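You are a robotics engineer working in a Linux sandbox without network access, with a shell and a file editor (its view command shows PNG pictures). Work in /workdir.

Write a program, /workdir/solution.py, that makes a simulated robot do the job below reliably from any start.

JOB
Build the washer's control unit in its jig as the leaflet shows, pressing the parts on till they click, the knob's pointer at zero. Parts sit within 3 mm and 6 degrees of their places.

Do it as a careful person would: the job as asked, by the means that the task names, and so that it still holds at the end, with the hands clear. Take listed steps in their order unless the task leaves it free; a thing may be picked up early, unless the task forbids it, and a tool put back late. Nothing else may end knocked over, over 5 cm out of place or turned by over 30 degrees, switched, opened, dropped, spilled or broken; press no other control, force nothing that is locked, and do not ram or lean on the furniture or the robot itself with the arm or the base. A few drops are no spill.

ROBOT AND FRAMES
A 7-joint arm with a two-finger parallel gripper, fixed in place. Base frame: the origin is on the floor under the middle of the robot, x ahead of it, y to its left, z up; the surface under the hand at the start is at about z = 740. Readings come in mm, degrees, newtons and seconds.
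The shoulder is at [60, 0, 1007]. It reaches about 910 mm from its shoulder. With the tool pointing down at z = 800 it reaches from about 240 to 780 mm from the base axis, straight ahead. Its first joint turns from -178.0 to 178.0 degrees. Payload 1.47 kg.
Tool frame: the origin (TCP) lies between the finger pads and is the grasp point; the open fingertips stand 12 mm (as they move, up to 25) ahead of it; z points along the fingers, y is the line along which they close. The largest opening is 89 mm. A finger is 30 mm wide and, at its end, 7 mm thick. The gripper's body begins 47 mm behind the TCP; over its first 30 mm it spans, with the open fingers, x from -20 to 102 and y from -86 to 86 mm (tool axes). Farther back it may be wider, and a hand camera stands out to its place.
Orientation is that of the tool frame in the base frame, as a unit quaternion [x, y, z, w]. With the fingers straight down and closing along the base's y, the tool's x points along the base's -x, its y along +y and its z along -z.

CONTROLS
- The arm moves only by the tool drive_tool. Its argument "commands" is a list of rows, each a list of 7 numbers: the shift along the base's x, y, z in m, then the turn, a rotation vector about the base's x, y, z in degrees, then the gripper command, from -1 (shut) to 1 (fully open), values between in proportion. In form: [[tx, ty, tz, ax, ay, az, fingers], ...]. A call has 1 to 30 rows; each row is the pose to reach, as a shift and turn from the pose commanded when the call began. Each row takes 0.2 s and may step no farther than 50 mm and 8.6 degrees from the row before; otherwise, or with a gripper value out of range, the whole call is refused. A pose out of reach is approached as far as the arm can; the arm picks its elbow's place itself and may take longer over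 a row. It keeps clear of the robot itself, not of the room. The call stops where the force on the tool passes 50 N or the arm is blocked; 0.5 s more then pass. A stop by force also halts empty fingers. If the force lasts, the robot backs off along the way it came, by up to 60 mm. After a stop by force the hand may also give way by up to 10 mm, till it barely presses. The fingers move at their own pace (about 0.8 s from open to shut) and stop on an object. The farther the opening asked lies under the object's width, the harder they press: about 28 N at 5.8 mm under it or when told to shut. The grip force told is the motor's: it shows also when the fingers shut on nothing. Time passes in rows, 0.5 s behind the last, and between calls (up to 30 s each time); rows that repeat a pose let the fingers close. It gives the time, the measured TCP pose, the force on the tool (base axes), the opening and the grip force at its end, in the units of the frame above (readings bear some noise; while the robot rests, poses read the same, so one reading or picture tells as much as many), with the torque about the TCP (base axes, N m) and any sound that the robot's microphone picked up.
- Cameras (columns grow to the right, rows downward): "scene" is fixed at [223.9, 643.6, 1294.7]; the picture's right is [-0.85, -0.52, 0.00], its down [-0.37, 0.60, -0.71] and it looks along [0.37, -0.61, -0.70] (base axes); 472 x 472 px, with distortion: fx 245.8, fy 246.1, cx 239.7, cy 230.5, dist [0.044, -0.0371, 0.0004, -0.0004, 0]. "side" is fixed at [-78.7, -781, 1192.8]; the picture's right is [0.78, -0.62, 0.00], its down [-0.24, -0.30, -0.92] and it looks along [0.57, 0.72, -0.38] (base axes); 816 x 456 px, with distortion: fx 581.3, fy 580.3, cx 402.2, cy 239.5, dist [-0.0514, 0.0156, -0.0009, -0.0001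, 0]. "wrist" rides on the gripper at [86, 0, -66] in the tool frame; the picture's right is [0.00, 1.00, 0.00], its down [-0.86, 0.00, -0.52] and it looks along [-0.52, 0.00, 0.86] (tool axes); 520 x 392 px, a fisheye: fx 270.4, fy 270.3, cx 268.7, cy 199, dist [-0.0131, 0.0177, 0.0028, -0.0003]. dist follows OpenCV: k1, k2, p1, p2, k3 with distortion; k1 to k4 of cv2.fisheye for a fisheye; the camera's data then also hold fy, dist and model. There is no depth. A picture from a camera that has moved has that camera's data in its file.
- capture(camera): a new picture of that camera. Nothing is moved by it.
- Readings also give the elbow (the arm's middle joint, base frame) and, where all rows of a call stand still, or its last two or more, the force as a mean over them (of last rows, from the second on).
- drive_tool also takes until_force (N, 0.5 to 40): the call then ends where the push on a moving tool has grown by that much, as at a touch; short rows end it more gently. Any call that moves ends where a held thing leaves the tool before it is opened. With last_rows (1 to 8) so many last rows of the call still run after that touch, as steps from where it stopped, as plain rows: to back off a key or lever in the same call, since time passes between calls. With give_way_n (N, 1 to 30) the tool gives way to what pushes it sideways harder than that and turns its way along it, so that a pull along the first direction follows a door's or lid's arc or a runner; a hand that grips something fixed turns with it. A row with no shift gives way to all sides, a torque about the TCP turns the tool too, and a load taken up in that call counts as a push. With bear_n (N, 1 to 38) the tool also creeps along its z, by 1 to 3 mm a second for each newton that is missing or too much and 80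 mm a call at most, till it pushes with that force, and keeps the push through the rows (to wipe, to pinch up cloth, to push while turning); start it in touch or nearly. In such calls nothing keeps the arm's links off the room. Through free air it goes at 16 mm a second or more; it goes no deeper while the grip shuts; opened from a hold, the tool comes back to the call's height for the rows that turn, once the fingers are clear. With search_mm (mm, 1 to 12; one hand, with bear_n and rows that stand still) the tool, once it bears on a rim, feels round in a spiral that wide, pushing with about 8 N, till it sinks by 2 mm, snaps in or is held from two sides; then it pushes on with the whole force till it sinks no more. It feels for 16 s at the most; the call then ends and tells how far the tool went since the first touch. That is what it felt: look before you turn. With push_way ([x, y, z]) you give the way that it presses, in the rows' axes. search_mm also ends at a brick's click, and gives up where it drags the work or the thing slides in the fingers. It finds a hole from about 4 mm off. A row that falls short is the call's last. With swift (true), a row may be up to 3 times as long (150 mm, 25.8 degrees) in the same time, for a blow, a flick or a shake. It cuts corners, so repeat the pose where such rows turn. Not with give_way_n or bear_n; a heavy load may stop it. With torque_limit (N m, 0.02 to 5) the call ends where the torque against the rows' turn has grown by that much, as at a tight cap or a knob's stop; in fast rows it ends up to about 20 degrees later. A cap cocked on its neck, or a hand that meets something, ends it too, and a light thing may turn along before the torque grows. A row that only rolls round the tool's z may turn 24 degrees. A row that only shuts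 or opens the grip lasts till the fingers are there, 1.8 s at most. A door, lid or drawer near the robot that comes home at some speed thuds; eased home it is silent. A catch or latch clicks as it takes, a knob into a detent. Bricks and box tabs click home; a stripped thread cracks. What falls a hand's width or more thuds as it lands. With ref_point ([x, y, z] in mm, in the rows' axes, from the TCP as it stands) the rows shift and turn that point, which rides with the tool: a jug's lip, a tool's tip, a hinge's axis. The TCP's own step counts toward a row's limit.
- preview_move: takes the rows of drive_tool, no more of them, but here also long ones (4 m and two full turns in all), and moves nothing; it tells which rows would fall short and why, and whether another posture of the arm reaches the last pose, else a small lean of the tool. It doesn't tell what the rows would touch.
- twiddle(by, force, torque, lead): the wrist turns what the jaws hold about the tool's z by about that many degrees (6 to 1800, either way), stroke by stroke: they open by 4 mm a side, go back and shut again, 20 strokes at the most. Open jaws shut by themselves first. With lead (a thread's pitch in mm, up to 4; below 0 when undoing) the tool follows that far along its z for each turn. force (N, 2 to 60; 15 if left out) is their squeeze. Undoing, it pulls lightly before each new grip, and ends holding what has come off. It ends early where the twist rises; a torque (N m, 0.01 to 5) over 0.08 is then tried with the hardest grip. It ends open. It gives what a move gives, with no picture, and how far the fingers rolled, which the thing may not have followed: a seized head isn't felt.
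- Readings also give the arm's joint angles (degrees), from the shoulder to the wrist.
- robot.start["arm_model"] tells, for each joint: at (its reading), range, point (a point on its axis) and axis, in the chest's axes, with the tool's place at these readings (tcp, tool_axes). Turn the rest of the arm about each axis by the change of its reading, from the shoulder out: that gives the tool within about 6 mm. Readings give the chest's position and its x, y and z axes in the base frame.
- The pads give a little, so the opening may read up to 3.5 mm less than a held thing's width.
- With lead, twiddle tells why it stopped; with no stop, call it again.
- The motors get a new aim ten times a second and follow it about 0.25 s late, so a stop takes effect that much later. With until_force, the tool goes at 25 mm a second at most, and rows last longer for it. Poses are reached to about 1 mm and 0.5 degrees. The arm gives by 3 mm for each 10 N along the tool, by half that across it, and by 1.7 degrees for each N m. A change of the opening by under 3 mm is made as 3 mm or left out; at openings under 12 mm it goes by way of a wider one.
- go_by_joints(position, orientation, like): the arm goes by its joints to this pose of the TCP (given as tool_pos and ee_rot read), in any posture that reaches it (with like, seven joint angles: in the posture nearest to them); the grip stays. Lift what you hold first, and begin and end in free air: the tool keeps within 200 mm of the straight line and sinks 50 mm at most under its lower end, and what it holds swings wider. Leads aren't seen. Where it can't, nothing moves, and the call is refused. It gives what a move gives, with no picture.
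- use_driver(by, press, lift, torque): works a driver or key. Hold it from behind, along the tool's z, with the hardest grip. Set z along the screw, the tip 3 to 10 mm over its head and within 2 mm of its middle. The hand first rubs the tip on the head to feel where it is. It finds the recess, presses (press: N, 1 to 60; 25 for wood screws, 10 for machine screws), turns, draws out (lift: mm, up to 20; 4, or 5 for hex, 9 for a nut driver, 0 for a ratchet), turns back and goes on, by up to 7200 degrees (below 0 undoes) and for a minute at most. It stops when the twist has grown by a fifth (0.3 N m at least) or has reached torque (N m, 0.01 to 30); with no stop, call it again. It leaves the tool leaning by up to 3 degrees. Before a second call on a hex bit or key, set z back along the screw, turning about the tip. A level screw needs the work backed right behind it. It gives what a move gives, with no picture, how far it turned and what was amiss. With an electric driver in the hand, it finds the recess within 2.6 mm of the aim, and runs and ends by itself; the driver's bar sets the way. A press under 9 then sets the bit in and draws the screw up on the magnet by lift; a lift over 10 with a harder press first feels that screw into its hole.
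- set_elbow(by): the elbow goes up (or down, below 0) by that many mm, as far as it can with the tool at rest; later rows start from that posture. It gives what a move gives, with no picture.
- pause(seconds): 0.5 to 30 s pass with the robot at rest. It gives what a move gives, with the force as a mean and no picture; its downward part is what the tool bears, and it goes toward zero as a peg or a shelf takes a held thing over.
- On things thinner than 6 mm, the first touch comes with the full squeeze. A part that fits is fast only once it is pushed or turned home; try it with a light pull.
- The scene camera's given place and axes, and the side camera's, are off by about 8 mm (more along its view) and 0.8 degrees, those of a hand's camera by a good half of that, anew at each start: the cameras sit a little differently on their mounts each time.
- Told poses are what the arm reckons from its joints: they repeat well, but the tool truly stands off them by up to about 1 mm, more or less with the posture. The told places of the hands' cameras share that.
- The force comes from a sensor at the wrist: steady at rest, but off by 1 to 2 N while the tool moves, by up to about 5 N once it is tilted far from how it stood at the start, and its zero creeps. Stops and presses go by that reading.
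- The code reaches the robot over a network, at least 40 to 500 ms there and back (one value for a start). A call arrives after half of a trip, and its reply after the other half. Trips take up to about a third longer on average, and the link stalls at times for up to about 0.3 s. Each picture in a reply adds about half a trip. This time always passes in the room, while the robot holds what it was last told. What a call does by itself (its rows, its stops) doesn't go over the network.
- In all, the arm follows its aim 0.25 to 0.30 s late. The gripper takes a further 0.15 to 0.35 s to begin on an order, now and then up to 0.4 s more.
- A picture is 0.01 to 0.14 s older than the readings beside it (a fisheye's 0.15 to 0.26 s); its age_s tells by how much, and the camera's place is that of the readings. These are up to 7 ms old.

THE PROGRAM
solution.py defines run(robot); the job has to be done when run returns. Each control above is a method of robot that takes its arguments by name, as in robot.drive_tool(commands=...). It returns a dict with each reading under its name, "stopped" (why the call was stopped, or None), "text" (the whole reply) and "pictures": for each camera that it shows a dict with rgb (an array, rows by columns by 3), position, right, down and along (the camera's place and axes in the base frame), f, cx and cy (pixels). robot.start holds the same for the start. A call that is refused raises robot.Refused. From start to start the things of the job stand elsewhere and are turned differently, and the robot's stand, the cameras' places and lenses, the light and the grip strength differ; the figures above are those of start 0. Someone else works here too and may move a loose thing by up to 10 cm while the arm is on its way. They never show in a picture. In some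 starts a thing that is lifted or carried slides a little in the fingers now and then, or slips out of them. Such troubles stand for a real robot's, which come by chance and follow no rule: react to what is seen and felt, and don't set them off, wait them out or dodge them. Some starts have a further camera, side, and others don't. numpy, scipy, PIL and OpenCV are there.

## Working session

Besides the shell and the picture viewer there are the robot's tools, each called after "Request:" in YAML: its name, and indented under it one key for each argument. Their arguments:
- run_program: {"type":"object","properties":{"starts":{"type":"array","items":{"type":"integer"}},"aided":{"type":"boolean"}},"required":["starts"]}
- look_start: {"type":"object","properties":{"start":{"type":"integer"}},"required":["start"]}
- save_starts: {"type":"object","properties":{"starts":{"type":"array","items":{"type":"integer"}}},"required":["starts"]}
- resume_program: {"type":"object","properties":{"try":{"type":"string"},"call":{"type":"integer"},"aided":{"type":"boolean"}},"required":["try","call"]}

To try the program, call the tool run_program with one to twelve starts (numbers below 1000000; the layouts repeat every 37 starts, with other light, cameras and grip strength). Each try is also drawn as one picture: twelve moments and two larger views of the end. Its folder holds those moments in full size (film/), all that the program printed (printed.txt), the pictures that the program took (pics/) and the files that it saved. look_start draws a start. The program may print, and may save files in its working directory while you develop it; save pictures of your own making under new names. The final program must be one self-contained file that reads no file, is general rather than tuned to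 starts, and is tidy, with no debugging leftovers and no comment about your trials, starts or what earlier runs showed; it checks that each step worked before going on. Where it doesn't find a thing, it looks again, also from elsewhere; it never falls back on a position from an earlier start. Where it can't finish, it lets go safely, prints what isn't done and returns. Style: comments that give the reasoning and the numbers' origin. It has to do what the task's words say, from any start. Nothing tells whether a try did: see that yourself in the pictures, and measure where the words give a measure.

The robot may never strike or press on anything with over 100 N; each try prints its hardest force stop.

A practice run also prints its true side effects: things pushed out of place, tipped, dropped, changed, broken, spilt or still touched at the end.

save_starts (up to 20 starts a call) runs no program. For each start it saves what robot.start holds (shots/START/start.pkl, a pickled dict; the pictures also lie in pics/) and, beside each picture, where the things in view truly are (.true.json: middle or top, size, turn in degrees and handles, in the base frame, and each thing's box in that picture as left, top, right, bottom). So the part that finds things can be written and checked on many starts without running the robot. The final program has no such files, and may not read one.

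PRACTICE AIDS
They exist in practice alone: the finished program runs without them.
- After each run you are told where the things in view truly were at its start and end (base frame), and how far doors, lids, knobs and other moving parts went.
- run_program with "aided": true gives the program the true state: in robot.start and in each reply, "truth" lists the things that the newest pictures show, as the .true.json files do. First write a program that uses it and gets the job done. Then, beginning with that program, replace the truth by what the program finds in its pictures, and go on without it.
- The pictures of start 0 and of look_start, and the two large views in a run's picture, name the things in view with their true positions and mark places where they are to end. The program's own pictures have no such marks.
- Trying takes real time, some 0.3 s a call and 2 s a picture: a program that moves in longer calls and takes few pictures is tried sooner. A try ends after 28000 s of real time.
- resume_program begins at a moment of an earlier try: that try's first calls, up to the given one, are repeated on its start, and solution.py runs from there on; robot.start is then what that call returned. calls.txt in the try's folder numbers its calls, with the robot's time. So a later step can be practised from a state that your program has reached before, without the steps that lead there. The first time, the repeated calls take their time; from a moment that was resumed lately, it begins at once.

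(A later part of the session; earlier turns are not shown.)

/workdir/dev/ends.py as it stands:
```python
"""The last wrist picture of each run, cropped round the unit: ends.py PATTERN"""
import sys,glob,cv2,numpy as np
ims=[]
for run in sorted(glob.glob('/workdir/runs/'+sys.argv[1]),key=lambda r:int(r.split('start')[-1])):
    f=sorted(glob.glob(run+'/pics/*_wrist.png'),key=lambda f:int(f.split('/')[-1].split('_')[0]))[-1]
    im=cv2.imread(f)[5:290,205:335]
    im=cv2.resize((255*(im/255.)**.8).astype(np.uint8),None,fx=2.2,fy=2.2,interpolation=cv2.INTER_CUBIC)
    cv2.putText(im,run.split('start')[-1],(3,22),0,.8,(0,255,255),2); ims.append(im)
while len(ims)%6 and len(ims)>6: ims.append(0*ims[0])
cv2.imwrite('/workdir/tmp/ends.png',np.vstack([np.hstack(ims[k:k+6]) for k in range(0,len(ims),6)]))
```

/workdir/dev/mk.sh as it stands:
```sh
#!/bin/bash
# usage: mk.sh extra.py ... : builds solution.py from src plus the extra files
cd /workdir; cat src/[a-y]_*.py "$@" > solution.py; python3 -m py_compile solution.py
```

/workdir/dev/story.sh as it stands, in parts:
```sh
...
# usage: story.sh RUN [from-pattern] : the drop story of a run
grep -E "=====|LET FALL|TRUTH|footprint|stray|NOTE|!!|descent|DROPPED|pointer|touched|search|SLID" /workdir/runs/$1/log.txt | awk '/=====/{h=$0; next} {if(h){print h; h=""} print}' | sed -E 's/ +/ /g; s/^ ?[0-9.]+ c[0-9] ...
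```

View /workdir/tmp/ends.png

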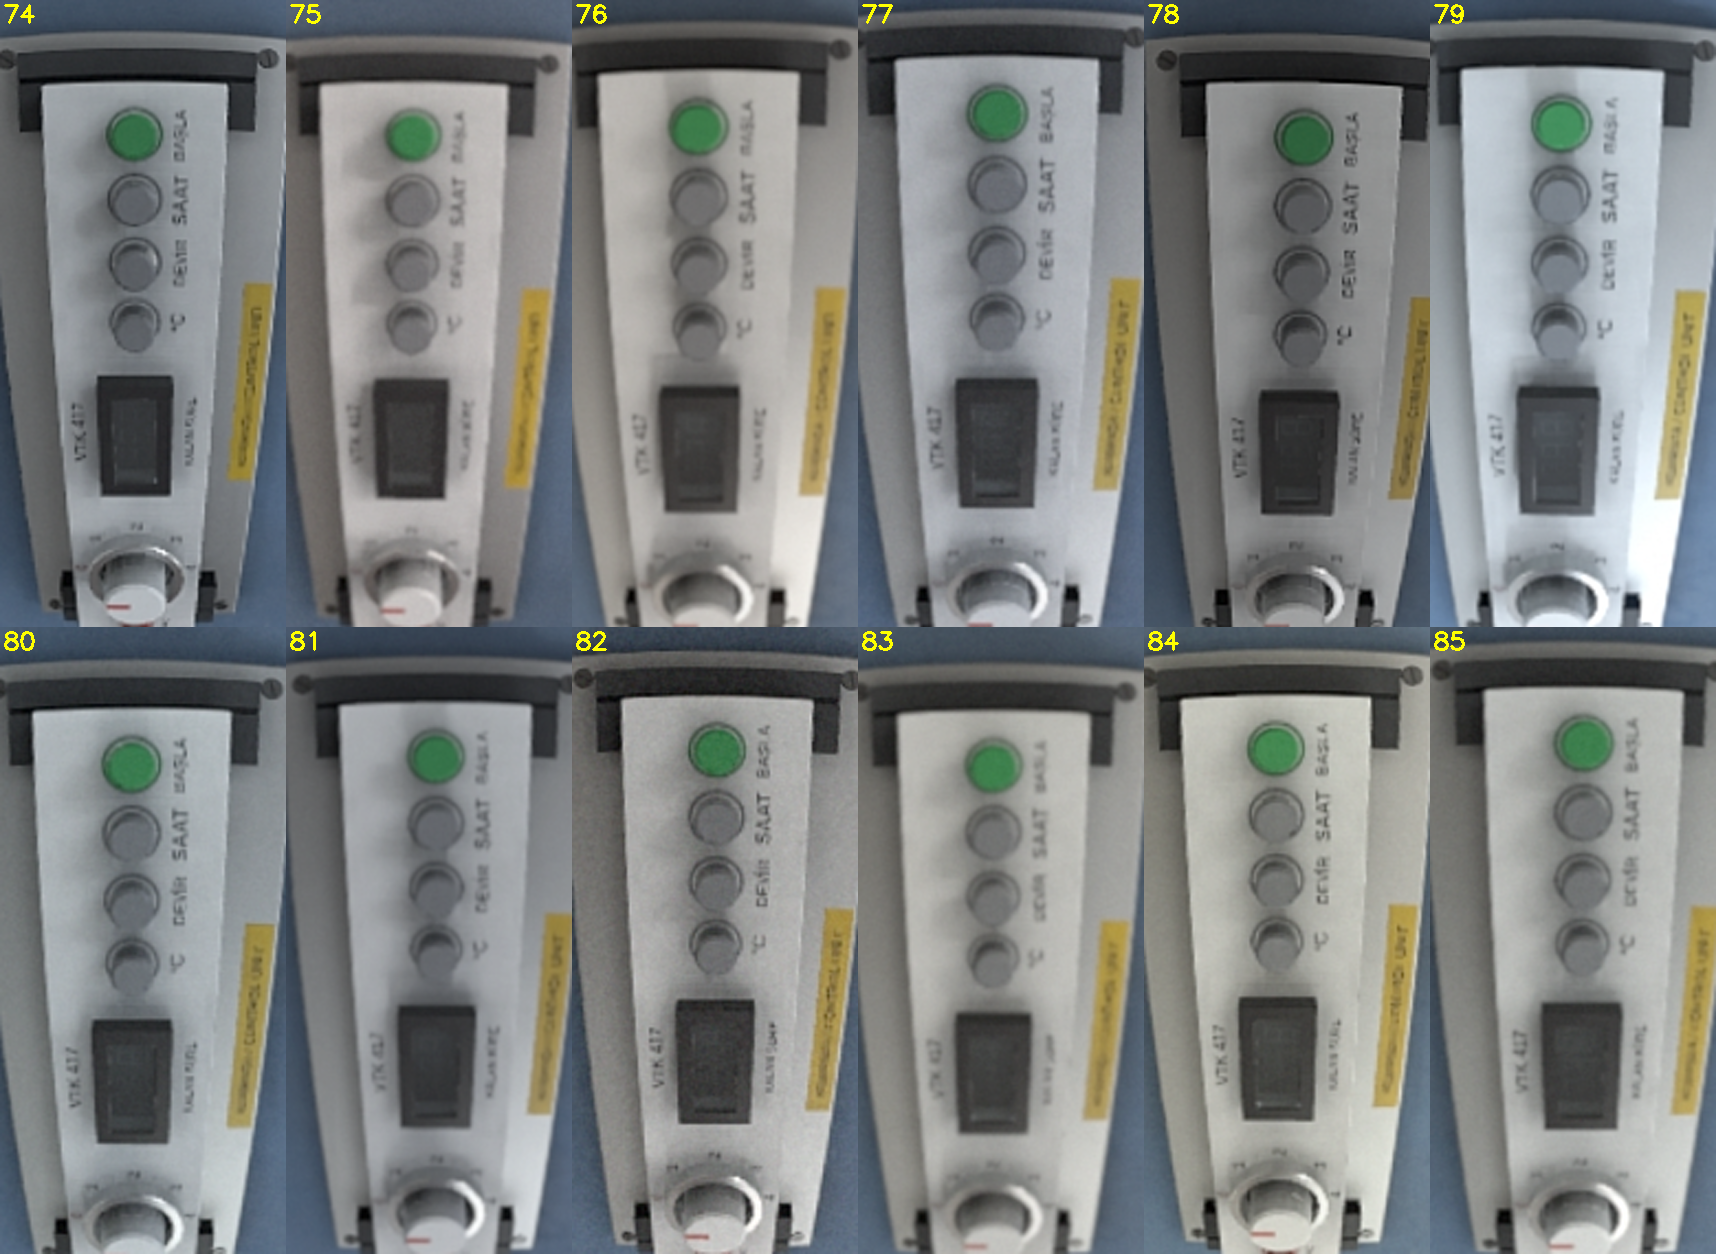

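```bash
cd /workdir; dev/mk.sh dev/debug.py
```

```text
(no output)
```

Request:
run_program:
  starts: [86,87,88,89,90,91,92,93,94,95,96,97]
  aided: true

```text
start 86: the program ran to its end; ended at 864 s after 567 calls; force stops 0; side effects: none; picture: runs/025_start86/film.png
truly, at the start (base frame, mm): unit housing middle [58.0, 476.0, 748.0], turned 123.0 degrees; circuit board middle [132.0, 559.0, 750.0], turned -42.0 degrees; purple capacitor middle [276.0, 229.0, 749.0], turned 4.0 degrees; selector switch middle [254.0, 308.0, 751.0], turned -139.0 degrees; display module middle [680.0, 147.0, 748.0], turned 139.0 degrees; buzzer middle [580.0, 142.0, 748.0], turned 155.0 degrees; relay middle [362.0, 76.0, 748.0], turned -166.0 degrees; relay middle [760.0, 49.0, 748.0], turned -62.0 degrees; relay middle [463.0, 39.0, 748.0], turned -40.0 degrees; fascia middle [228.0, 613.0, 753.0], turned -51.0 degrees; display bezel middle [541.0, -61.0, 744.0], turned -140.0 degrees; dial ring middle [392.0, 172.0, 744.0], turned 49.0 degrees; programme knob middle [449.0, 93.0, 752.0], turned -145.0 degrees; red button cap middle [319.0, 271.0, 746.0], turned 67.0 degrees; grey button cap middle [600.0, 114.0, 746.0], turned -150.0 degrees; grey button cap middle [617.0, 69.0, 746.0], turned 29.0 degrees
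truly, at the end (base frame, mm): unit housing middle [393.0, 322.0, 759.0], turned -45.0 degrees; circuit board middle [399.0, 316.0, 767.0], turned -45.0 degrees; purple capacitor middle [323.0, 393.0, 768.0], turned -56.0 degrees; selector switch middle [347.0, 368.0, 777.0], turned 45.0 degrees; display module middle [399.0, 316.0, 768.0], turned 134.0 degrees; buzzer middle [426.0, 289.0, 767.0], turned -10.0 degrees; relay middle [460.0, 255.0, 768.0], turned -45.0 degrees; relay middle [477.0, 237.0, 768.0], turned 135.0 degrees; relay middle [443.0, 272.0, 768.0], turned 135.0 degrees; fascia middle [399.0, 316.0, 776.0], turned -45.0 degrees; display bezel middle [399.0, 316.0, 787.0], turned -45.0 degrees; dial ring middle [347.0, 368.0, 787.0], turned 169.0 degrees; programme knob middle [347.0, 368.0, 795.0], turned -45.0 degrees; red button cap middle [319.0, 396.0, 788.0], turned 142.0 degrees; grey button cap middle [447.0, 267.0, 788.0], turned -15.0 degrees; grey button cap middle [463.0, 252.0, 788.0], turned 164.0 degrees

start 87: the program ran to its end; ended at 1076 s after 676 calls; force stops 0; side effects: none; picture: runs/025_start87/film.png
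truly, at the start (base frame, mm): unit housing middle [58.0, 547.0, 748.0], turned -50.0 degrees; circuit board middle [164.0, 620.0, 750.0], turned 152.0 degrees; purple capacitor middle [351.0, 188.0, 749.0], turned -100.0 degrees; selector switch middle [651.0, 156.0, 751.0], turned -93.0 degrees; display module middle [712.0, 51.0, 748.0], turned 54.0 degrees; buzzer middle [423.0, 100.0, 748.0], turned -39.0 degrees; relay middle [497.0, 159.0, 748.0], turned 24.0 degrees; relay middle [356.0, 324.0, 748.0], turned -137.0 degrees; relay middle [589.0, 372.0, 748.0], turned 140.0 degrees; fascia middle [195.0, 785.0, 753.0], turned 140.0 degrees; display bezel middle [834.0, 117.0, 744.0], turned 53.0 degrees; dial ring middle [819.0, 357.0, 744.0], turned -27.0 degrees; programme knob middle [544.0, 258.0, 752.0], turned -167.0 degrees; red button cap middle [460.0, 501.0, 746.0], turned -6.0 degrees; grey button cap middle [752.0, 150.0, 746.0], turned 73.0 degrees; grey button cap middle [643.0, 27.0, 746.0], turned 92.0 degrees
truly, at the end (base frame, mm): unit housing middle [393.0, 393.0, 759.0], turned -45.0 degrees; circuit board middle [399.0, 387.0, 767.0], turned -45.0 degrees; purple capacitor middle [322.0, 464.0, 768.0], turned 169.0 degrees; selector switch middle [347.0, 439.0, 777.0], turned 135.0 degrees; display module middle [399.0, 387.0, 768.0], turned 135.0 degrees; buzzer middle [426.0, 360.0, 767.0], turned 81.0 degrees; relay middle [477.0, 309.0, 768.0], turned 135.0 degrees; relay middle [443.0, 343.0, 768.0], turned -46.0 degrees; relay middle [460.0, 326.0, 768.0], turned -45.0 degrees; fascia middle [399.0, 386.0, 776.0], turned -45.0 degrees; display bezel middle [399.0, 386.0, 787.0], turned 135.0 degrees; dial ring middle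 [347.0, 439.0, 787.0], turned 120.0 degrees; programme knob middle [347.0, 439.0, 795.0], turned -45.0 degrees; red button cap middle [319.0, 467.0, 788.0], turned -52.0 degrees; grey button cap middle [447.0, 338.0, 788.0], turned 72.0 degrees; grey button cap middle [463.0, 323.0, 788.0], turned -133.0 degrees

start 88: the program ran to its end; ended at 1391 s after 789 calls; force stops 0; side effects: none; picture: runs/025_start88/film.png
truly, at the start (base frame, mm): unit housing middle [353.0, 431.0, 748.0], turned -90.0 degrees; circuit board middle [483.0, 407.0, 750.0], turned -85.0 degrees; purple capacitor middle [354.0, 247.0, 749.0], turned 76.0 degrees; selector switch middle [335.0, -11.0, 751.0], turned 168.0 degrees; display module middle [453.0, -259.0, 748.0], turned 177.0 degrees; buzzer middle [591.0, -14.0, 748.0], turned 114.0 degrees; relay middle [332.0, -183.0, 748.0], turned 86.0 degrees; relay middle [397.0, 181.0, 748.0], turned -90.0 degrees; relay middle [492.0, -368.0, 748.0], turned 21.0 degrees; fascia middle [615.0, 459.0, 753.0], turned 109.0 degrees; display bezel middle [427.0, -186.0, 744.0], turned 48.0 degrees; dial ring middle [688.0, -420.0, 744.0], turned 57.0 degrees; programme knob middle [665.0, -90.0, 752.0], turned -80.0 degrees; red button cap middle [657.0, 171.0, 746.0], turned -63.0 degrees; grey button cap middle [523.0, -273.0, 746.0], turned -2.0 degrees; grey button cap middle [347.0, -80.0, 746.0], turned -1.0 degrees
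truly, at the end (base frame, mm): unit housing middle [504.0, 100.0, 759.0], turned -90.0 degrees; circuit board middle [505.0, 91.0, 767.0], turned -90.0 degrees; purple capacitor middle [505.0, 200.0, 768.0], turned -134.0 degrees; selector switch middle [505.0, 165.0, 777.0], turned -90.0 degrees; display module middle [505.0, 91.0, 768.0], turned -90.0 degrees; buzzer middle [504.0, 53.0, 767.0], turned -141.0 degrees; relay middle [504.0, 5.0, 768.0], turned -90.0 degrees; relay middle [504.0, 29.0, 768.0], turned 90.0 degrees; relay middle [504.0, -19.0, 768.0], turned -90.0 degrees; fascia middle [504.0, 90.0, 776.0], turned -90.0 degrees; display bezel middle [504.0, 90.0, 787.0], turned 90.0 degrees; dial ring middle [504.0, 164.0, 787.0], turned -37.0 degrees; programme knob middle [505.0, 165.0, 795.0], turned -89.0 degrees; red button cap middle [504.0, 204.0, 788.0], turned -63.0 degrees; grey button cap middle [504.0, 22.0, 788.0], turned 103.0 degrees; grey button cap middle [504.0, 44.0, 788.0], turned 103.0 degrees

start 89: the program ran to its end; ended at 993 s after 524 calls; force stops 0; side effects: none; picture: runs/025_start89/film.png
truly, at the start (base frame, mm): unit housing middle [314.0, 174.0, 748.0], turned -89.0 degrees; circuit board middle [407.0, 308.0, 750.0], turned 93.0 degrees; purple capacitor middle [302.0, -34.0, 749.0], turned -51.0 degrees; selector switch middle [618.0, -260.0, 751.0], turned 113.0 degrees; display module middle [396.0, -376.0, 748.0], turned 121.0 degrees; buzzer middle [456.0, -411.0, 748.0], turned -57.0 degrees; relay middle [574.0, -103.0, 748.0], turned 79.0 degrees; relay middle [449.0, -453.0, 748.0], turned -161.0 degrees; relay middle [349.0, -168.0, 748.0], turned 125.0 degrees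; fascia middle [591.0, 327.0, 753.0], turned -160.0 degrees; display bezel middle [429.0, -248.0, 744.0], turned 9.0 degrees; dial ring middle [550.0, -165.0, 744.0], turned 152.0 degrees; programme knob middle [602.0, -50.0, 752.0], turned 68.0 degrees; red button cap middle [651.0, -335.0, 746.0], turned -9.0 degrees; grey button cap middle [563.0, 30.0, 746.0], turned -15.0 degrees; grey button cap middle [480.0, -331.0, 746.0], turned 70.0 degrees
truly, at the end (base frame, mm): unit housing middle [455.0, 0.0, 759.0], turned -90.0 degrees; circuit board middle [455.0, -9.0, 767.0], turned -90.0 degrees; purple capacitor middle [455.0, 100.0, 768.0], turned -66.0 degrees; selector switch middle [455.0, 65.0, 777.0], turned 0.0 degrees; display module middle [455.0, -9.0, 768.0], turned -90.0 degrees; buzzer middle [455.0, -47.0, 767.0], turned 138.0 degrees; relay middle [456.0, -95.0, 768.0], turned -90.0 degrees; relay middle [456.0, -119.0, 768.0], turned 90.0 degrees; relay middle [455.0, -71.0, 768.0], turned -90.0 degrees; fascia middle [455.0, -10.0, 776.0], turned -90.0 degrees; display bezel middle [455.0, -10.0, 787.0], turned 90.0 degrees; dial ring middle [455.0, 64.0, 787.0], turned 106.0 degrees; programme knob middle [455.0, 65.0, 795.0], turned -91.0 degrees; red button cap middle [455.0, 104.0, 788.0], turned -114.0 degrees; grey button cap middle [455.0, -56.0, 788.0], turned 60.0 degrees; grey button cap middle [456.0, -100.0, 788.0], turned -96.0 degrees

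start 90: the program ran to its end; ended at 795 s after 536 calls; force stops 0; side effects: none; picture: runs/025_start90/film.png
truly, at the start (base frame, mm): unit housing middle [319.0, 379.0, 748.0], turned -90.0 degrees; circuit board middle [531.0, 378.0, 750.0], turned -164.0 degrees; purple capacitor middle [296.0, 12.0, 749.0], turned 150.0 degrees; selector switch middle [337.0, 97.0, 751.0], turned 72.0 degrees; display module middle [577.0, -74.0, 748.0], turned 167.0 degrees; buzzer middle [338.0, -154.0, 748.0], turned -37.0 degrees; relay middle [341.0, -314.0, 748.0], turned 164.0 degrees; relay middle [350.0, -108.0, 748.0], turned 22.0 degrees; relay middle [409.0, -123.0, 748.0], turned -167.0 degrees; fascia middle [573.0, 137.0, 753.0], turned -95.0 degrees; display bezel middle [453.0, -387.0, 744.0], turned -139.0 degrees; dial ring middle [671.0, -211.0, 744.0], turned -82.0 degrees; programme knob middle [492.0, -136.0, 752.0], turned 3.0 degrees; red button cap middle [643.0, 126.0, 746.0], turned 116.0 degrees; grey button cap middle [637.0, -139.0, 746.0], turned -47.0 degrees; grey button cap middle [363.0, 15.0, 746.0], turned -122.0 degrees
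truly, at the end (base frame, mm): unit housing middle [455.0, 100.0, 759.0], turned -90.0 degrees; circuit board middle [455.0, 90.0, 767.0], turned -90.0 degrees; purple capacitor middle [455.0, 199.0, 768.0], turned 73.0 degrees; selector switch middle [455.0, 164.0, 777.0], turned 0.0 degrees; display module middle [455.0, 90.0, 768.0], turned -89.0 degrees; buzzer middle [455.0, 52.0, 767.0], turned 158.0 degrees; relay middle [455.0, -20.0, 768.0], turned -89.0 degrees; relay middle [455.0, 4.0, 768.0], turned -90.0 degrees; relay middle [455.0, 28.0, 768.0], turned -89.0 degrees; fascia middle [455.0, 90.0, 776.0], turned -90.0 degrees; display bezel middle [455.0, 90.0, 787.0], turned -89.0 degrees; dial ring middle [455.0, 164.0, 787.0], turned -171.0 degrees; programme knob middle [455.0, 164.0, 795.0], turned -89.0 degrees; red button cap middle [454.0, 204.0, 788.0], turned -108.0 degrees; grey button cap middle [455.0, 22.0, 788.0], turned 149.0 degrees; grey button cap middle [455.0, 44.0, 788.0], turned 164.0 degrees

start 91: the program ran to its end; ended at 853 s after 513 calls; force stops 0; side effects: none; picture: runs/025_start91/film.png
truly, at the start (base frame, mm): unit housing middle [376.0, 425.0, 748.0], turned -107.0 degrees; circuit board middle [489.0, 396.0, 750.0], turned -88.0 degrees; purple capacitor middle [393.0, -376.0, 749.0], turned -114.0 degrees; selector switch middle [666.0, -142.0, 751.0], turned -113.0 degrees; display module middle [592.0, -403.0, 748.0], turned 59.0 degrees; buzzer middle [758.0, -384.0, 748.0], turned 180.0 degrees; relay middle [379.0, 22.0, 748.0], turned -25.0 degrees; relay middle [325.0, -267.0, 748.0], turned 75.0 degrees; relay middle [391.0, -57.0, 748.0], turned -5.0 degrees; fascia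 middle [629.0, 245.0, 753.0], turned 101.0 degrees; display bezel middle [405.0, -280.0, 744.0], turned -24.0 degrees; dial ring middle [530.0, -156.0, 744.0], turned 60.0 degrees; programme knob middle [629.0, 80.0, 752.0], turned -102.0 degrees; red button cap middle [612.0, -89.0, 746.0], turned -26.0 degrees; grey button cap middle [570.0, -222.0, 746.0], turned -124.0 degrees; grey button cap middle [600.0, 22.0, 746.0], turned 175.0 degrees
truly, at the end (base frame, mm): unit housing middle [506.0, 99.0, 759.0], turned -90.0 degrees; circuit board middle [506.0, 90.0, 767.0], turned -90.0 degrees; purple capacitor middle [506.0, 199.0, 768.0], turned 156.0 degrees; selector switch middle [506.0, 164.0, 777.0], turned 0.0 degrees; display module middle [506.0, 90.0, 768.0], turned 90.0 degrees; buzzer middle [506.0, 52.0, 767.0], turned -90.0 degrees; relay middle [506.0, 28.0, 768.0], turned 91.0 degrees; relay middle [506.0, -20.0, 768.0], turned -90.0 degrees; relay middle [506.0, 4.0, 768.0], turned 90.0 degrees; fascia middle [506.0, 89.0, 776.0], turned -90.0 degrees; display bezel middle [506.0, 89.0, 787.0], turned 90.0 degrees; dial ring middle [506.0, 163.0, 787.0], turned 61.0 degrees; programme knob middle [506.0, 164.0, 795.0], turned -91.0 degrees; red button cap middle [506.0, 203.0, 788.0], turned -117.0 degrees; grey button cap middle [505.0, 21.0, 788.0], turned 71.0 degrees; grey button cap middle [505.0, 43.0, 788.0], turned -109.0 degrees

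start 92: the program ran to its end; ended at 1041 s after 561 calls; force stops 0; side effects: none; picture: runs/025_start92/film.png
truly, at the start (base frame, mm): unit housing middle [375.0, 520.0, 748.0], turned -90.0 degrees; circuit board middle [486.0, 449.0, 750.0], turned -96.0 degrees; purple capacitor middle [736.0, -230.0, 749.0], turned -62.0 degrees; selector switch middle [401.0, 48.0, 751.0], turned 16.0 degrees; display module middle [439.0, -210.0, 748.0], turned 72.0 degrees; buzzer middle [395.0, -281.0, 748.0], turned 53.0 degrees; relay middle [371.0, -238.0, 748.0], turned -73.0 degrees; relay middle [614.0, -26.0, 748.0], turned -53.0 degrees; relay middle [593.0, -126.0, 748.0], turned 138.0 degrees; fascia middle [596.0, 416.0, 753.0], turned -97.0 degrees; display bezel middle [502.0, -436.0, 744.0], turned 33.0 degrees; dial ring middle [469.0, -352.0, 744.0], turned -16.0 degrees; programme knob middle [356.0, -190.0, 752.0], turned -72.0 degrees; red button cap middle [592.0, 77.0, 746.0], turned 111.0 degrees; grey button cap middle [528.0, -320.0, 746.0], turned -23.0 degrees; grey button cap middle [521.0, -225.0, 746.0], turned -167.0 degrees
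truly, at the end (base frame, mm): unit housing middle [506.0, 99.0, 759.0], turned -90.0 degrees; circuit board middle [506.0, 89.0, 767.0], turned -90.0 degrees; purple capacitor middle [506.0, 198.0, 768.0], turned -97.0 degrees; selector switch middle [506.0, 163.0, 777.0], turned -1.0 degrees; display module middle [506.0, 89.0, 768.0], turned 90.0 degrees; buzzer middle [506.0, 51.0, 767.0], turned -82.0 degrees; relay middle [505.0, -21.0, 768.0], turned 89.0 degrees; relay middle [506.0, 27.0, 768.0], turned 89.0 degrees; relay middle [505.0, 3.0, 768.0], turned -90.0 degrees; fascia middle [506.0, 90.0, 776.0], turned -90.0 degrees; display bezel middle [506.0, 90.0, 787.0], turned 90.0 degrees; dial ring middle [506.0, 164.0, 787.0], turned -26.0 degrees; programme knob middle [506.0, 163.0, 795.0], turned -90.0 degrees; red button cap middle [506.0, 204.0, 788.0], turned 6.0 degrees; grey button cap middle [506.0, 22.0, 788.0], turned 172.0 degrees; grey button cap middle [506.0, 44.0, 788.0], turned -77.0 degrees

start 93: the program ran to its end; ended at 1563 s after 886 calls; force stops 0; side effects: none; picture: runs/025_start93/film.png
truly, at the start (base frame, mm): unit housing middle [300.0, 506.0, 748.0], turned -82.0 degrees; circuit board middle [686.0, 395.0, 750.0], turned -73.0 degrees; purple capacitor middle [651.0, -31.0, 749.0], turned -26.0 degrees; selector switch middle [381.0, -149.0, 751.0], turned 12.0 degrees; display module middle [534.0, -226.0, 748.0], turned 22.0 degrees; buzzer middle [287.0, 37.0, 748.0], turned 76.0 degrees; relay middle [588.0, 0.0, 748.0], turned 107.0 degrees; relay middle [524.0, -152.0, 748.0], turned -169.0 degrees; relay middle [648.0, -269.0, 748.0], turned 55.0 degrees; fascia middle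 [451.0, 424.0, 753.0], turned 114.0 degrees; display bezel middle [347.0, -221.0, 744.0], turned -33.0 degrees; dial ring middle [437.0, -408.0, 744.0], turned 95.0 degrees; programme knob middle [548.0, -67.0, 752.0], turned 96.0 degrees; red button cap middle [319.0, -95.0, 746.0], turned -78.0 degrees; grey button cap middle [365.0, -279.0, 746.0], turned 79.0 degrees; grey button cap middle [623.0, -92.0, 746.0], turned 5.0 degrees
truly, at the end (base frame, mm): unit housing middle [454.0, 100.0, 759.0], turned -90.0 degrees; circuit board middle [455.0, 90.0, 767.0], turned -90.0 degrees; purple capacitor middle [455.0, 199.0, 768.0], turned -118.0 degrees; selector switch middle [455.0, 164.0, 777.0], turned 90.0 degrees; display module middle [455.0, 90.0, 768.0], turned 90.0 degrees; buzzer middle [455.0, 52.0, 767.0], turned -154.0 degrees; relay middle [455.0, 28.0, 768.0], turned -91.0 degrees; relay middle [454.0, 4.0, 768.0], turned -90.0 degrees; relay middle [454.0, -20.0, 768.0], turned -90.0 degrees; fascia middle [454.0, 90.0, 776.0], turned -90.0 degrees; display bezel middle [454.0, 90.0, 787.0], turned 90.0 degrees; dial ring middle [454.0, 164.0, 787.0], turned 138.0 degrees; programme knob middle [455.0, 164.0, 795.0], turned -89.0 degrees; red button cap middle [454.0, 204.0, 788.0], turned 176.0 degrees; grey button cap middle [454.0, 0.0, 788.0], turned -180.0 degrees; grey button cap middle [454.0, 22.0, 788.0], turned -175.0 degrees

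start 94: the program ran to its end; ended at 868 s after 564 calls; force stops 0; side effects: none; picture: runs/025_start94/film.png
truly, at the start (base frame, mm): unit housing middle [6.0, 529.0, 748.0], turned 139.0 degrees; circuit board middle [21.0, 711.0, 750.0], turned -57.0 degrees; purple capacitor middle [378.0, 63.0, 749.0], turned -18.0 degrees; selector switch middle [218.0, 288.0, 751.0], turned 68.0 degrees; display module middle [536.0, 113.0, 748.0], turned 65.0 degrees; buzzer middle [511.0, 46.0, 748.0], turned 1.0 degrees; relay middle [430.0, 90.0, 748.0], turned -171.0 degrees; relay middle [619.0, 226.0, 748.0], turned -176.0 degrees; relay middle [488.0, 345.0, 748.0], turned 100.0 degrees; fascia middle [214.0, 780.0, 753.0], turned -64.0 degrees; display bezel middle [686.0, 246.0, 744.0], turned -105.0 degrees; dial ring middle [189.0, 346.0, 744.0], turned -152.0 degrees; programme knob middle [279.0, 179.0, 752.0], turned 19.0 degrees; red button cap middle [570.0, 404.0, 746.0], turned -99.0 degrees; grey button cap middle [486.0, 420.0, 746.0], turned 138.0 degrees; grey button cap middle [346.0, 469.0, 746.0], turned -148.0 degrees
truly, at the end (base frame, mm): unit housing middle [287.0, 428.0, 759.0], turned -45.0 degrees; circuit board middle [294.0, 422.0, 767.0], turned -45.0 degrees; purple capacitor middle [217.0, 499.0, 768.0], turned -61.0 degrees; selector switch middle [242.0, 474.0, 777.0], turned 46.0 degrees; display module middle [294.0, 422.0, 768.0], turned 135.0 degrees; buzzer middle [321.0, 395.0, 767.0], turned 136.0 degrees; relay middle [372.0, 344.0, 768.0], turned -45.0 degrees; relay middle [355.0, 361.0, 768.0], turned -44.0 degrees; relay middle [338.0, 378.0, 768.0], turned -45.0 degrees; fascia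 middle [294.0, 421.0, 776.0], turned -45.0 degrees; display bezel middle [294.0, 421.0, 787.0], turned -45.0 degrees; dial ring middle [242.0, 474.0, 787.0], turned -151.0 degrees; programme knob middle [242.0, 474.0, 795.0], turned -45.0 degrees; red button cap middle [213.0, 502.0, 788.0], turned 35.0 degrees; grey button cap middle [342.0, 373.0, 788.0], turned -102.0 degrees; grey button cap middle [326.0, 389.0, 788.0], turned -64.0 degrees

start 95: the program ran to its end; ended at 946 s after 549 calls; force stops 0; side effects: none; picture: runs/025_start95/film.png
truly, at the start (base frame, mm): unit housing middle [83.0, 522.0, 748.0], turned -46.0 degrees; circuit board middle [170.0, 645.0, 750.0], turned -35.0 degrees; purple capacitor middle [597.0, 201.0, 749.0], turned -108.0 degrees; selector switch middle [289.0, 320.0, 751.0], turned -106.0 degrees; display module middle [320.0, 260.0, 748.0], turned -149.0 degrees; buzzer middle [758.0, 294.0, 748.0], turned 100.0 degrees; relay middle [549.0, 369.0, 748.0], turned -14.0 degrees; relay middle [505.0, 454.0, 748.0], turned -88.0 degrees; relay middle [664.0, 305.0, 748.0], turned -158.0 degrees; fascia middle [363.0, 630.0, 753.0], turned -30.0 degrees; display bezel middle [692.0, 48.0, 744.0], turned 115.0 degrees; dial ring middle [664.0, -49.0, 744.0], turned 74.0 degrees; programme knob middle [621.0, 146.0, 752.0], turned -2.0 degrees; red button cap middle [410.0, 243.0, 746.0], turned 34.0 degrees; grey button cap middle [401.0, 155.0, 746.0], turned -174.0 degrees; grey button cap middle [819.0, 192.0, 746.0], turned -8.0 degrees
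truly, at the end (base frame, mm): unit housing middle [393.0, 393.0, 759.0], turned -45.0 degrees; circuit board middle [400.0, 385.0, 767.0], turned -45.0 degrees; purple capacitor middle [324.0, 463.0, 768.0], turned -150.0 degrees; selector switch middle [348.0, 438.0, 777.0], turned 44.0 degrees; display module middle [400.0, 385.0, 768.0], turned -45.0 degrees; buzzer middle [427.0, 358.0, 767.0], turned 93.0 degrees; relay middle [461.0, 324.0, 768.0], turned 135.0 degrees; relay middle [444.0, 341.0, 768.0], turned 136.0 degrees; relay middle [478.0, 307.0, 768.0], turned -45.0 degrees; fascia middle [400.0, 386.0, 776.0], turned -45.0 degrees; display bezel middle [400.0, 386.0, 787.0], turned 135.0 degrees; dial ring middle [348.0, 438.0, 787.0], turned 30.0 degrees; programme knob middle [348.0, 438.0, 795.0], turned -44.0 degrees; red button cap middle [320.0, 466.0, 788.0], turned -57.0 degrees; grey button cap middle [433.0, 353.0, 788.0], turned -68.0 degrees; grey button cap middle [464.0, 322.0, 788.0], turned -12.0 degrees

start 96: the program ran to its end; ended at 1376 s after 738 calls; force stops 0; side effects: none; picture: runs/025_start96/film.png
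truly, at the start (base frame, mm): unit housing middle [341.0, 495.0, 748.0], turned 87.0 degrees; circuit board middle [441.0, 480.0, 750.0], turned -94.0 degrees; purple capacitor middle [364.0, -202.0, 749.0], turned -47.0 degrees; selector switch middle [452.0, -141.0, 751.0], turned 176.0 degrees; display module middle [358.0, -17.0, 748.0], turned 120.0 degrees; buzzer middle [421.0, -223.0, 748.0], turned 119.0 degrees; relay middle [489.0, -384.0, 748.0], turned -81.0 degrees; relay middle [450.0, -266.0, 748.0], turned 159.0 degrees; relay middle [644.0, 110.0, 748.0], turned 163.0 degrees; fascia middle [648.0, 511.0, 753.0], turned -108.0 degrees; display bezel middle [357.0, -135.0, 744.0], turned -19.0 degrees; dial ring middle [821.0, -178.0, 744.0], turned -145.0 degrees; programme knob middle [375.0, 40.0, 752.0], turned -71.0 degrees; red button cap middle [345.0, 87.0, 746.0], turned 80.0 degrees; grey button cap middle [711.0, 65.0, 746.0], turned 1.0 degrees; grey button cap middle [528.0, -70.0, 746.0], turned -136.0 degrees
truly, at the end (base frame, mm): unit housing middle [504.0, 149.0, 759.0], turned -90.0 degrees; circuit board middle [505.0, 140.0, 767.0], turned -90.0 degrees; purple capacitor middle [505.0, 249.0, 768.0], turned -3.0 degrees; selector switch middle [505.0, 214.0, 777.0], turned -180.0 degrees; display module middle [505.0, 140.0, 768.0], turned 90.0 degrees; buzzer middle [505.0, 102.0, 767.0], turned 41.0 degrees; relay middle [505.0, 30.0, 768.0], turned 90.0 degrees; relay middle [505.0, 54.0, 768.0], turned -90.0 degrees; relay middle [505.0, 78.0, 768.0], turned -90.0 degrees; fascia middle [504.0, 140.0, 776.0], turned -90.0 degrees; display bezel middle [504.0, 140.0, 787.0], turned 90.0 degrees; dial ring middle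 [504.0, 214.0, 787.0], turned 111.0 degrees; programme knob middle [505.0, 214.0, 795.0], turned -90.0 degrees; red button cap middle [504.0, 254.0, 788.0], turned -71.0 degrees; grey button cap middle [505.0, 50.0, 788.0], turned -133.0 degrees; grey button cap middle [505.0, 72.0, 788.0], turned 62.0 degrees

start 97: the program ran to its end; ended at 797 s after 534 calls; force stops 0; side effects: none; picture: runs/025_start97/film.png
truly, at the start (base frame, mm): unit housing middle [354.0, 272.0, 748.0], turned -91.0 degrees; circuit board middle [438.0, 347.0, 750.0], turned -88.0 degrees; purple capacitor middle [359.0, 12.0, 749.0], turned -70.0 degrees; selector switch middle [443.0, -241.0, 751.0], turned 22.0 degrees; display module middle [643.0, -448.0, 748.0], turned -75.0 degrees; buzzer middle [459.0, -504.0, 748.0], turned 21.0 degrees; relay middle [586.0, -95.0, 748.0], turned -117.0 degrees; relay middle [360.0, -35.0, 748.0], turned 86.0 degrees; relay middle [606.0, -152.0, 748.0], turned -95.0 degrees; fascia middle [594.0, 404.0, 753.0], turned -117.0 degrees; display bezel middle [391.0, -351.0, 744.0], turned 107.0 degrees; dial ring middle [286.0, -106.0, 744.0], turned -101.0 degrees; programme knob middle [500.0, -289.0, 752.0], turned 126.0 degrees; red button cap middle [598.0, -6.0, 746.0], turned 39.0 degrees; grey button cap middle [574.0, 34.0, 746.0], turned -16.0 degrees; grey button cap middle [316.0, -328.0, 746.0], turned 117.0 degrees
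truly, at the end (base frame, mm): unit housing middle [455.0, -1.0, 759.0], turned -90.0 degrees; circuit board middle [455.0, -10.0, 767.0], turned -90.0 degrees; purple capacitor middle [455.0, 99.0, 768.0], turned -171.0 degrees; selector switch middle [455.0, 64.0, 777.0], turned 90.0 degrees; display module middle [455.0, -10.0, 768.0], turned -91.0 degrees; buzzer middle [455.0, -48.0, 767.0], turned -144.0 degrees; relay middle [455.0, -96.0, 768.0], turned 90.0 degrees; relay middle [455.0, -72.0, 768.0], turned -90.0 degrees; relay middle [455.0, -120.0, 768.0], turned 90.0 degrees; fascia middle [455.0, -11.0, 776.0], turned -90.0 degrees; display bezel middle [455.0, -11.0, 787.0], turned -90.0 degrees; dial ring middle [455.0, 63.0, 787.0], turned -86.0 degrees; programme knob middle [455.0, 64.0, 795.0], turned -89.0 degrees; red button cap middle [455.0, 103.0, 788.0], turned 10.0 degrees; grey button cap middle [455.0, -57.0, 788.0], turned 60.0 degrees; grey button cap middle [455.0, -79.0, 788.0], turned -18.0 degrees
```

```bash
cd /workdir; cat runs/025_*/printed.txt | head -5; for s in 88 93 96; do echo "## $s"; grep -E "=====|DROPPED|footprint|stray|NOTE|descent|examined|laid|SLID|looked round" runs/025_start$s/log.txt | awk '/=====/{h=$0; next} {if(h){print h; h=""} print}' | sed -E 's/ +/ /g; s/^ ?[0-9.]+ c[0-9]+ //' | cut -c1-100 | grep -v "laid"; done; for r in runs/025_*; do echo $r $(grep -c DROPPED $r/log.txt) $(grep -c 'NOTE' $r/log.txt) $(grep -c 'SLID' $r/log.txt) $(grep -c '=====' $r/log.txt); done
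```

```text
## 88
v27 ===== capacitor -109
v29 SLID? [-3.22 -0. 0. ] 0.74
v35 examined 3 <capacitor [484. 287.7] 0 b=0.67>
v37 SLID? [-3.74 -0. 0. ] 0.68
v43 examined 3 <capacitor [483.9 287.6] 0 b=0.67>
v45 SLID? [-2.73 -0. 0. ] 0.67
v46 SLID? [-0.46 -0. 0. ] 0.35
v52 examined 3 <capacitor [480.3 281.1] 0 b=0.66>
v54 SLID? [-3.08 -0. -0. ] 0.65
v60 examined 3 <capacitor [484.2 287.3] 0 b=0.64>
v62 SLID? [-3.32 -0. -0. ] 0.62
v68 examined 3 <capacitor [484.3 288. ] 0 b=0.65>
v70 SLID? [-3.68 -0. 0. ] 0.61
v72 ===== selector switch -74
v74 NOTE bad grip
v78 SLID? [-3.59 -0. 0. ] 0.78
v84 examined 3 <selector switch [483.4 288.8] 64 b=0.72>
v108 ===== fascia 0
v115 ===== dial ring -74
v124 ===== programme knob -74
## 93
v22 ===== circuit board 0
v24 DROPPED [686.82 394.7 865.06] [-304.4 231.37 125.05]
v28 stray <circuit board [682.8 399.7] -65 b=0.85> () [ 0. 0. 1. 740.02]
v32 DROPPED [583.92 354.03 868.91] [-263.71 128.48 128.9 ]
v38 stray <circuit board [592.9 315.9] 85 b=0.85> () [ 0. 0. 1. 740.02]
v43 ===== capacitor -109
v44 DROPPED [537.45 140.24 871.97] [-49.9 82.06 131.95]
v46 looked round (<capacitor [575.3 115.1] 0 b=0.52>)
v48 footprint None
v48 stray None () None
v52 examined 3 <capacitor [575.1 114.9] 0 b=0.68>
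v56 ===== selector switch -74
v59 DROPPED [ 463.16 -197.3 867.82] [287.66 7.84 127.8 ]
v61 looked round (<selector switch [ 464.3 -194.6] 3 b=0.68>)
v63 footprint None
v63 stray None () None
v67 examined 3 <selector switch [ 463.8 -194.2] 93 b=0.69>
v75 ===== buzzer 38
v79 examined 3 <buzzer [286.7 37.5] 0 b=0.58>
v80 DROPPED [318.48 40.36 877.86] [ 50.02 -136.9 137.85]
v82 looked round (<buzzer [300.8 31.7] 62 LYING b=0.32>)
v84 footprint None
v84 stray None () None
v88 examined 3 <buzzer [300.3 31.6] 58 LYING b=0.50>
v93 examined 3 <buzzer [587.5 101.3] -83 LYING b=0.45>
v99 examined 3 <buzzer [593.4 88.2] 0 b=0.60>
v144 ===== grey cap 90
v145 DROPPED [ 445.56 -116.33 868.41] [206.68 -9.78 128.4 ]
v147 looked round (<grey cap [ 503.3 -159.7] 0 b=0.48>)
v149 footprint None
v149 stray None () None
v153 examined 3 <grey cap [ 508.8 -161. ] 163 LYING b=0.61>
v158 examined 3 <grey cap [ 543.6 -162. ] 70 LYING b=0.60>
v163 examined 3 <grey cap [ 540.9 -158.1] 0 b=0.64>
v167 ===== green cap 112
v168 DROPPED [ 540.97 -283.73 868.12] [374.06 85.67 128.1 ]
v170 looked round (<green cap [ 598.3 -290.5] -63 LYING b=0.82>)
v172 footprint None
v172 stray None () None
v176 examined 3 <green cap [ 598.3 -290.4] -63 LYING b=1.91>
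v182 examined 3 <green cap [ 484.2 -216.6] 33 LYING b=0.73>
v187 examined 3 <green cap [ 514.6 -223.8] 0 b=0.73>
## 96
v17 ===== housing 0
v19 DROPPED [504.07 153.69 872.15] [-14.25 -0.22 132.45]
v25 stray <housing [495.4 165.8] -78 b=0.67> (<fish yaw -258 lean 0/0>) [ -0.06 0. 1. 754.91]
v28 SLID [ 1.29 0. -1.03] 0.07
v39 ===== selector switch -74
v49 ===== buzzer 38
v50 DROPPED [ 479.5 -117.68 867.35] [257.08 -25.28 127.65]
v52 looked round (<buzzer [ 470.1 -142.9] -139 LYING b=0.49>)
v54 footprint None
v54 stray None () None
v58 examined 3 <buzzer [ 469.4 -143.1] -137 LYING b=0.80>
v63 examined 3 <buzzer [ 525.5 -194.8] 0 b=0.58>
v79 ===== fascia 0
v86 ===== dial ring -74
v115 ===== green cap 112
v116 DROPPED [ 494.31 -155.76 868.8 ] [295.18 -10.54 129.1 ]
v118 looked round (<green cap [ 489.4 -177.6] 0 b=0.73>)
v120 footprint None
v120 stray None () None
v124 examined 3 <green cap [ 489.7 -177.4] 0 b=0.72>
v125 DROPPED [509.35 -18.03 867.9 ] [157.48 4.75 128.2 ]
v127 looked round (<green cap [500.2 -96.5] 0 b=0.58>)
v129 footprint None
v129 stray None () None
v133 examined 3 <green cap [499.3 -89.8] -85 LYING b=0.52>
v138 examined 3 <green cap [ 551.3 -124.2] 0 b=0.70>
runs/025_start86 1 0 1 18
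runs/025_start87 1 0 4 18
runs/025_start88 0 1 8 18
runs/025_start89 0 1 0 18
runs/025_start90 0 1 0 18
runs/025_start91 0 0 0 18
runs/025_start92 0 1 2 18
runs/025_start93 7 0 0 18
runs/025_start94 0 0 0 18
runs/025_start95 0 1 0 18
runs/025_start96 4 0 1 18
runs/025_start97 0 1 0 18
```

```bash
cd /workdir; grep -E "calibrated" runs/025_*/log.txt runs/024_*/log.txt | sed -E 's/ +/ /g; s/runs.//; s/.log.txt.*calibrated//' | cut -c1-110; sed -n '/===== capacitor/,/===== display/p' runs/025_start88/log.txt | grep -E "truth in|held|touch|search|press|gripped" | sed -E 's/ +/ /g; s/^ ?[0-9.]+ c[0-9]+ //' | cut -c1-100 | head -40
```

```text
025_start86 740.10 [-0.66 -1.45 -5.21] [ 0.12 0.15 -0.17] [399.66 314.33] -45.13 0.80
025_start87 740.00 [-0.06 2.79 -2.16] [-0.01 -0.29 0.14] [398.73 386.38] -44.81 0.78
025_start88 739.90 [-2.49 3.55 2.1 ] [ 0.09 -0.07 0.07] [505.11 91.98] -89.86 0.81
025_start89 739.81 [ 2.25 -5.14 1.16] [-0.5 0.16 -0.04] [455.31 -10.14] -89.89 0.84
025_start90 739.62 [4.56 0.75 1.9 ] [ 0.58 0.17 -0.39] [455.33 89.51] -89.62 0.83
025_start91 739.70 [-2.38 5.17 0.08] [-0.36 0.19 -0.12] [505.39 89.94] -90.01 0.83
025_start92 740.11 [ 5.87 -2. -7.12] [-0.32 0.02 0.01] [505.33 89.49] -90.08 0.82
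025_start93 740.02 [-0.44 2.29 -0.83] [-0.1 0.11 0.03] [455.38 90.35] -90.01 0.80
025_start94 739.91 [-0.85 -1.76 13.37] [ 0.39 0.26 -0.6 ] [293.2 420.13] -44.87 0.80
025_start95 740.00 [3.62 2.11 3.01] [-0.04 0.33 0.16] [399.7 385.08] -44.93 0.75
025_start96 739.70 [ 2.02 -3.91 -0.16] [ 0.3 0.06 -0.01] [504.31 139.44] -89.89 0.83
025_start97 740.01 [ 0.11 -5.79 -2.93] [-0.29 -0.17 -0.05] [455.1 -10.35] -90.02 0.74
024_start74 739.81 [ 2.28 3.24 -8.3 ] [-0.22 -0.28 -0.08] [454.51 41.19] -90.04 0.82
024_start75 738.60 [ 3.08 3.91 -6.28] [-0.05 0.45 -0.37] [553.61 138.83] -90.04 0.74
024_start76 740.00 [4.52 1. 5.45] [ 0.28 -0.02 -0.23] [363.63 492.18] -44.90 0.75
024_start77 740.30 [0.34 1.65 9.26] [-0.08 0. 0.45] [555.04 141.45] -90.13 0.79
024_start78 739.32 [-5.06 -1.75 1.08] [ 0.14 -0.08 -0.46] [434.93 421.06] -44.85 0.81
024_start79 739.80 [1.52 0.8 8.09] [ 0.47 0.4 -0.55] [399.44 384.6 ] -45.01 0.79
024_start80 740.20 [ 1.9 -1.46 2.6 ] [ 0.25 0.21 -0.05] [400.27 384.75] -44.97 0.82
024_start81 739.61 [-0.57 2.18 -2.92] [-0.12 -0.65 0.11] [365.12 349.68] -45.34 0.70
024_start82 740.11 [-1.7 5.48 -1.71] [-0. 0.22 -0.24] [455.55 89.59] -89.89 0.82
024_start83 740.11 [ 0.67 -1.22 -3.74] [-0.29 0.37 -0.17] [455.23 139.36] -90.37 0.74
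024_start84 739.90 [ 2.99 5.75 -3.16] [ 0.12 -0.2 0.11] [455.32 -9.41] -90.02 0.83
024_start85 740.12 [-3.87 3.86 5.29] [0.14 0.08 0.03] [363.58 491.33] -45.17 0.78
v28 gripped 15.50 16 28.10 [ 0.29 -0.31 0.24]
v28 truth in tool purple capacitor [-1.04 -0.27 -0.75] -0.32 0
v29 held [-3.22 -0.15 0. ] [ 0. 0. -0.] 0.74
v36 gripped 16.10 16 28.00 [-0.03 -0.16 0.14]
v36 truth in tool purple capacitor [-0.69 -1.11 -0.65] -0.32 0
v37 held [-3.74 -0.6 0. ] [ 0. -0. 0.] 0.68
v44 gripped 16.10 16 27.90 [-0.12 0.32 -0.36]
v44 truth in tool purple capacitor [-0.32 -0.67 -0.05] -0.08 1
v45 held [-2.73 -0.04 0. ] [ 0. 0. -0.] 0.67
v45 touch [-0.75 0.05 4.9 ] [-0.16 -0. -0.34] (0.20 -0.50 0.40) False 16.10
v45 press [-4.55 0.03 -1.1 ] [ 0.57 -0.57 -0.34] (-0.70 -0.40 25.40) False 16.10
v45 press [-4.45 0.23 -1.3 ] [ 0.97 -0.81 -0.18] (-0.50 -1.90 36.10) False 16.10
v45 press [-4.35 0.23 -1.3 ] [ 1.06 -1.05 -0.02] (0.40 -1.10 37.00) False 16.10
v45 truth in tool purple capacitor [ 0.84 -0.39 -3.55] -0.40 27
v46 held [-0.46 -0.8 0. ] [-0. -0. -0.] 0.35
v46 touch [ 0.11 -0.98 3.4 ] [ 0. -0.16 -0.02] (0.10 -0.50 0.10) False 16.10
v46 press [-2.48 -2.7 0.1 ] [ 0.81 -0.48 -0.11] (-2.30 -1.40 26.40) False 16.10
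v46 press [-2.98 -2.9 -1.5 ] [ 0.73 -0.89 -0.11] (-0.60 -0.40 34.50) False 16.10
v46 press [-2.88 -2.8 -1.7 ] [ 0.9 -1.21 -0.11] (-0.90 -0.80 37.80) False 16.10
v53 gripped 16.10 16 28.30 [0.07 0.24 0.44]
v53 truth in tool purple capacitor [-0.96 -0.51 -0.65] -0.32 1
v54 held [-3.08 -0.43 -0. ] [-0. 0. -0.] 0.65
v61 gripped 16.10 16 28.30 [-0.24 0.19 0.14]
v61 truth in tool purple capacitor [-1.36 -0.71 -0.55] -0.32 0
v62 held [-3.32 -0.11 -0. ] [-0. 0. -0.] 0.62
v69 gripped 16.10 16 27.50 [-0.21 0.72 -0.06]
v69 truth in tool purple capacitor [-1.31 -0.41 -0.45] -0.32 0
v70 held [-3.68 -0.48 0. ] [ 0. -0. -0.] 0.61
v70 touch [ 0.01 -0.41 5.2 ] [ 0.08 -0.08 0.32] (0.80 -0.60 0.30) False 16.10
!! stopped in row 3: it sank and bears again, or is held from two sides; the commanded pose is now t
v70 search [ 4.01 0.5 -0.8 ] [ 0.24 -0.73 0.07] (0.10 -0.30 1.20) True 16.10
v73 gripped 22.00 22 27.60 [-0.01 -0.03 -0.02]
v74 gripped 0.00 22 19.90 [-0.17 -0.49 -0.4 ]
v76 gripped 22.00 22 28.10 [-0.1 -0.07 -0.1 ]
v77 gripped 22.00 22 28.20 [0.36 0.01 0.08]
v77 truth in tool selector switch [-1.25 -0.32 -0.8 ] -0.16 0
v78 held [-3.59 -0.19 0. ] [ 0. -0. -0.02] 0.78
v85 gripped 22.00 22 28.10 [-0.04 -0.19 -0.02]
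v85 truth in tool selector switch [-0.59 -0.69 0.2 ] -0.16 0
v86 held [-2.46 -0.51 0. ] [0. 0. 0.08] 0.76
```

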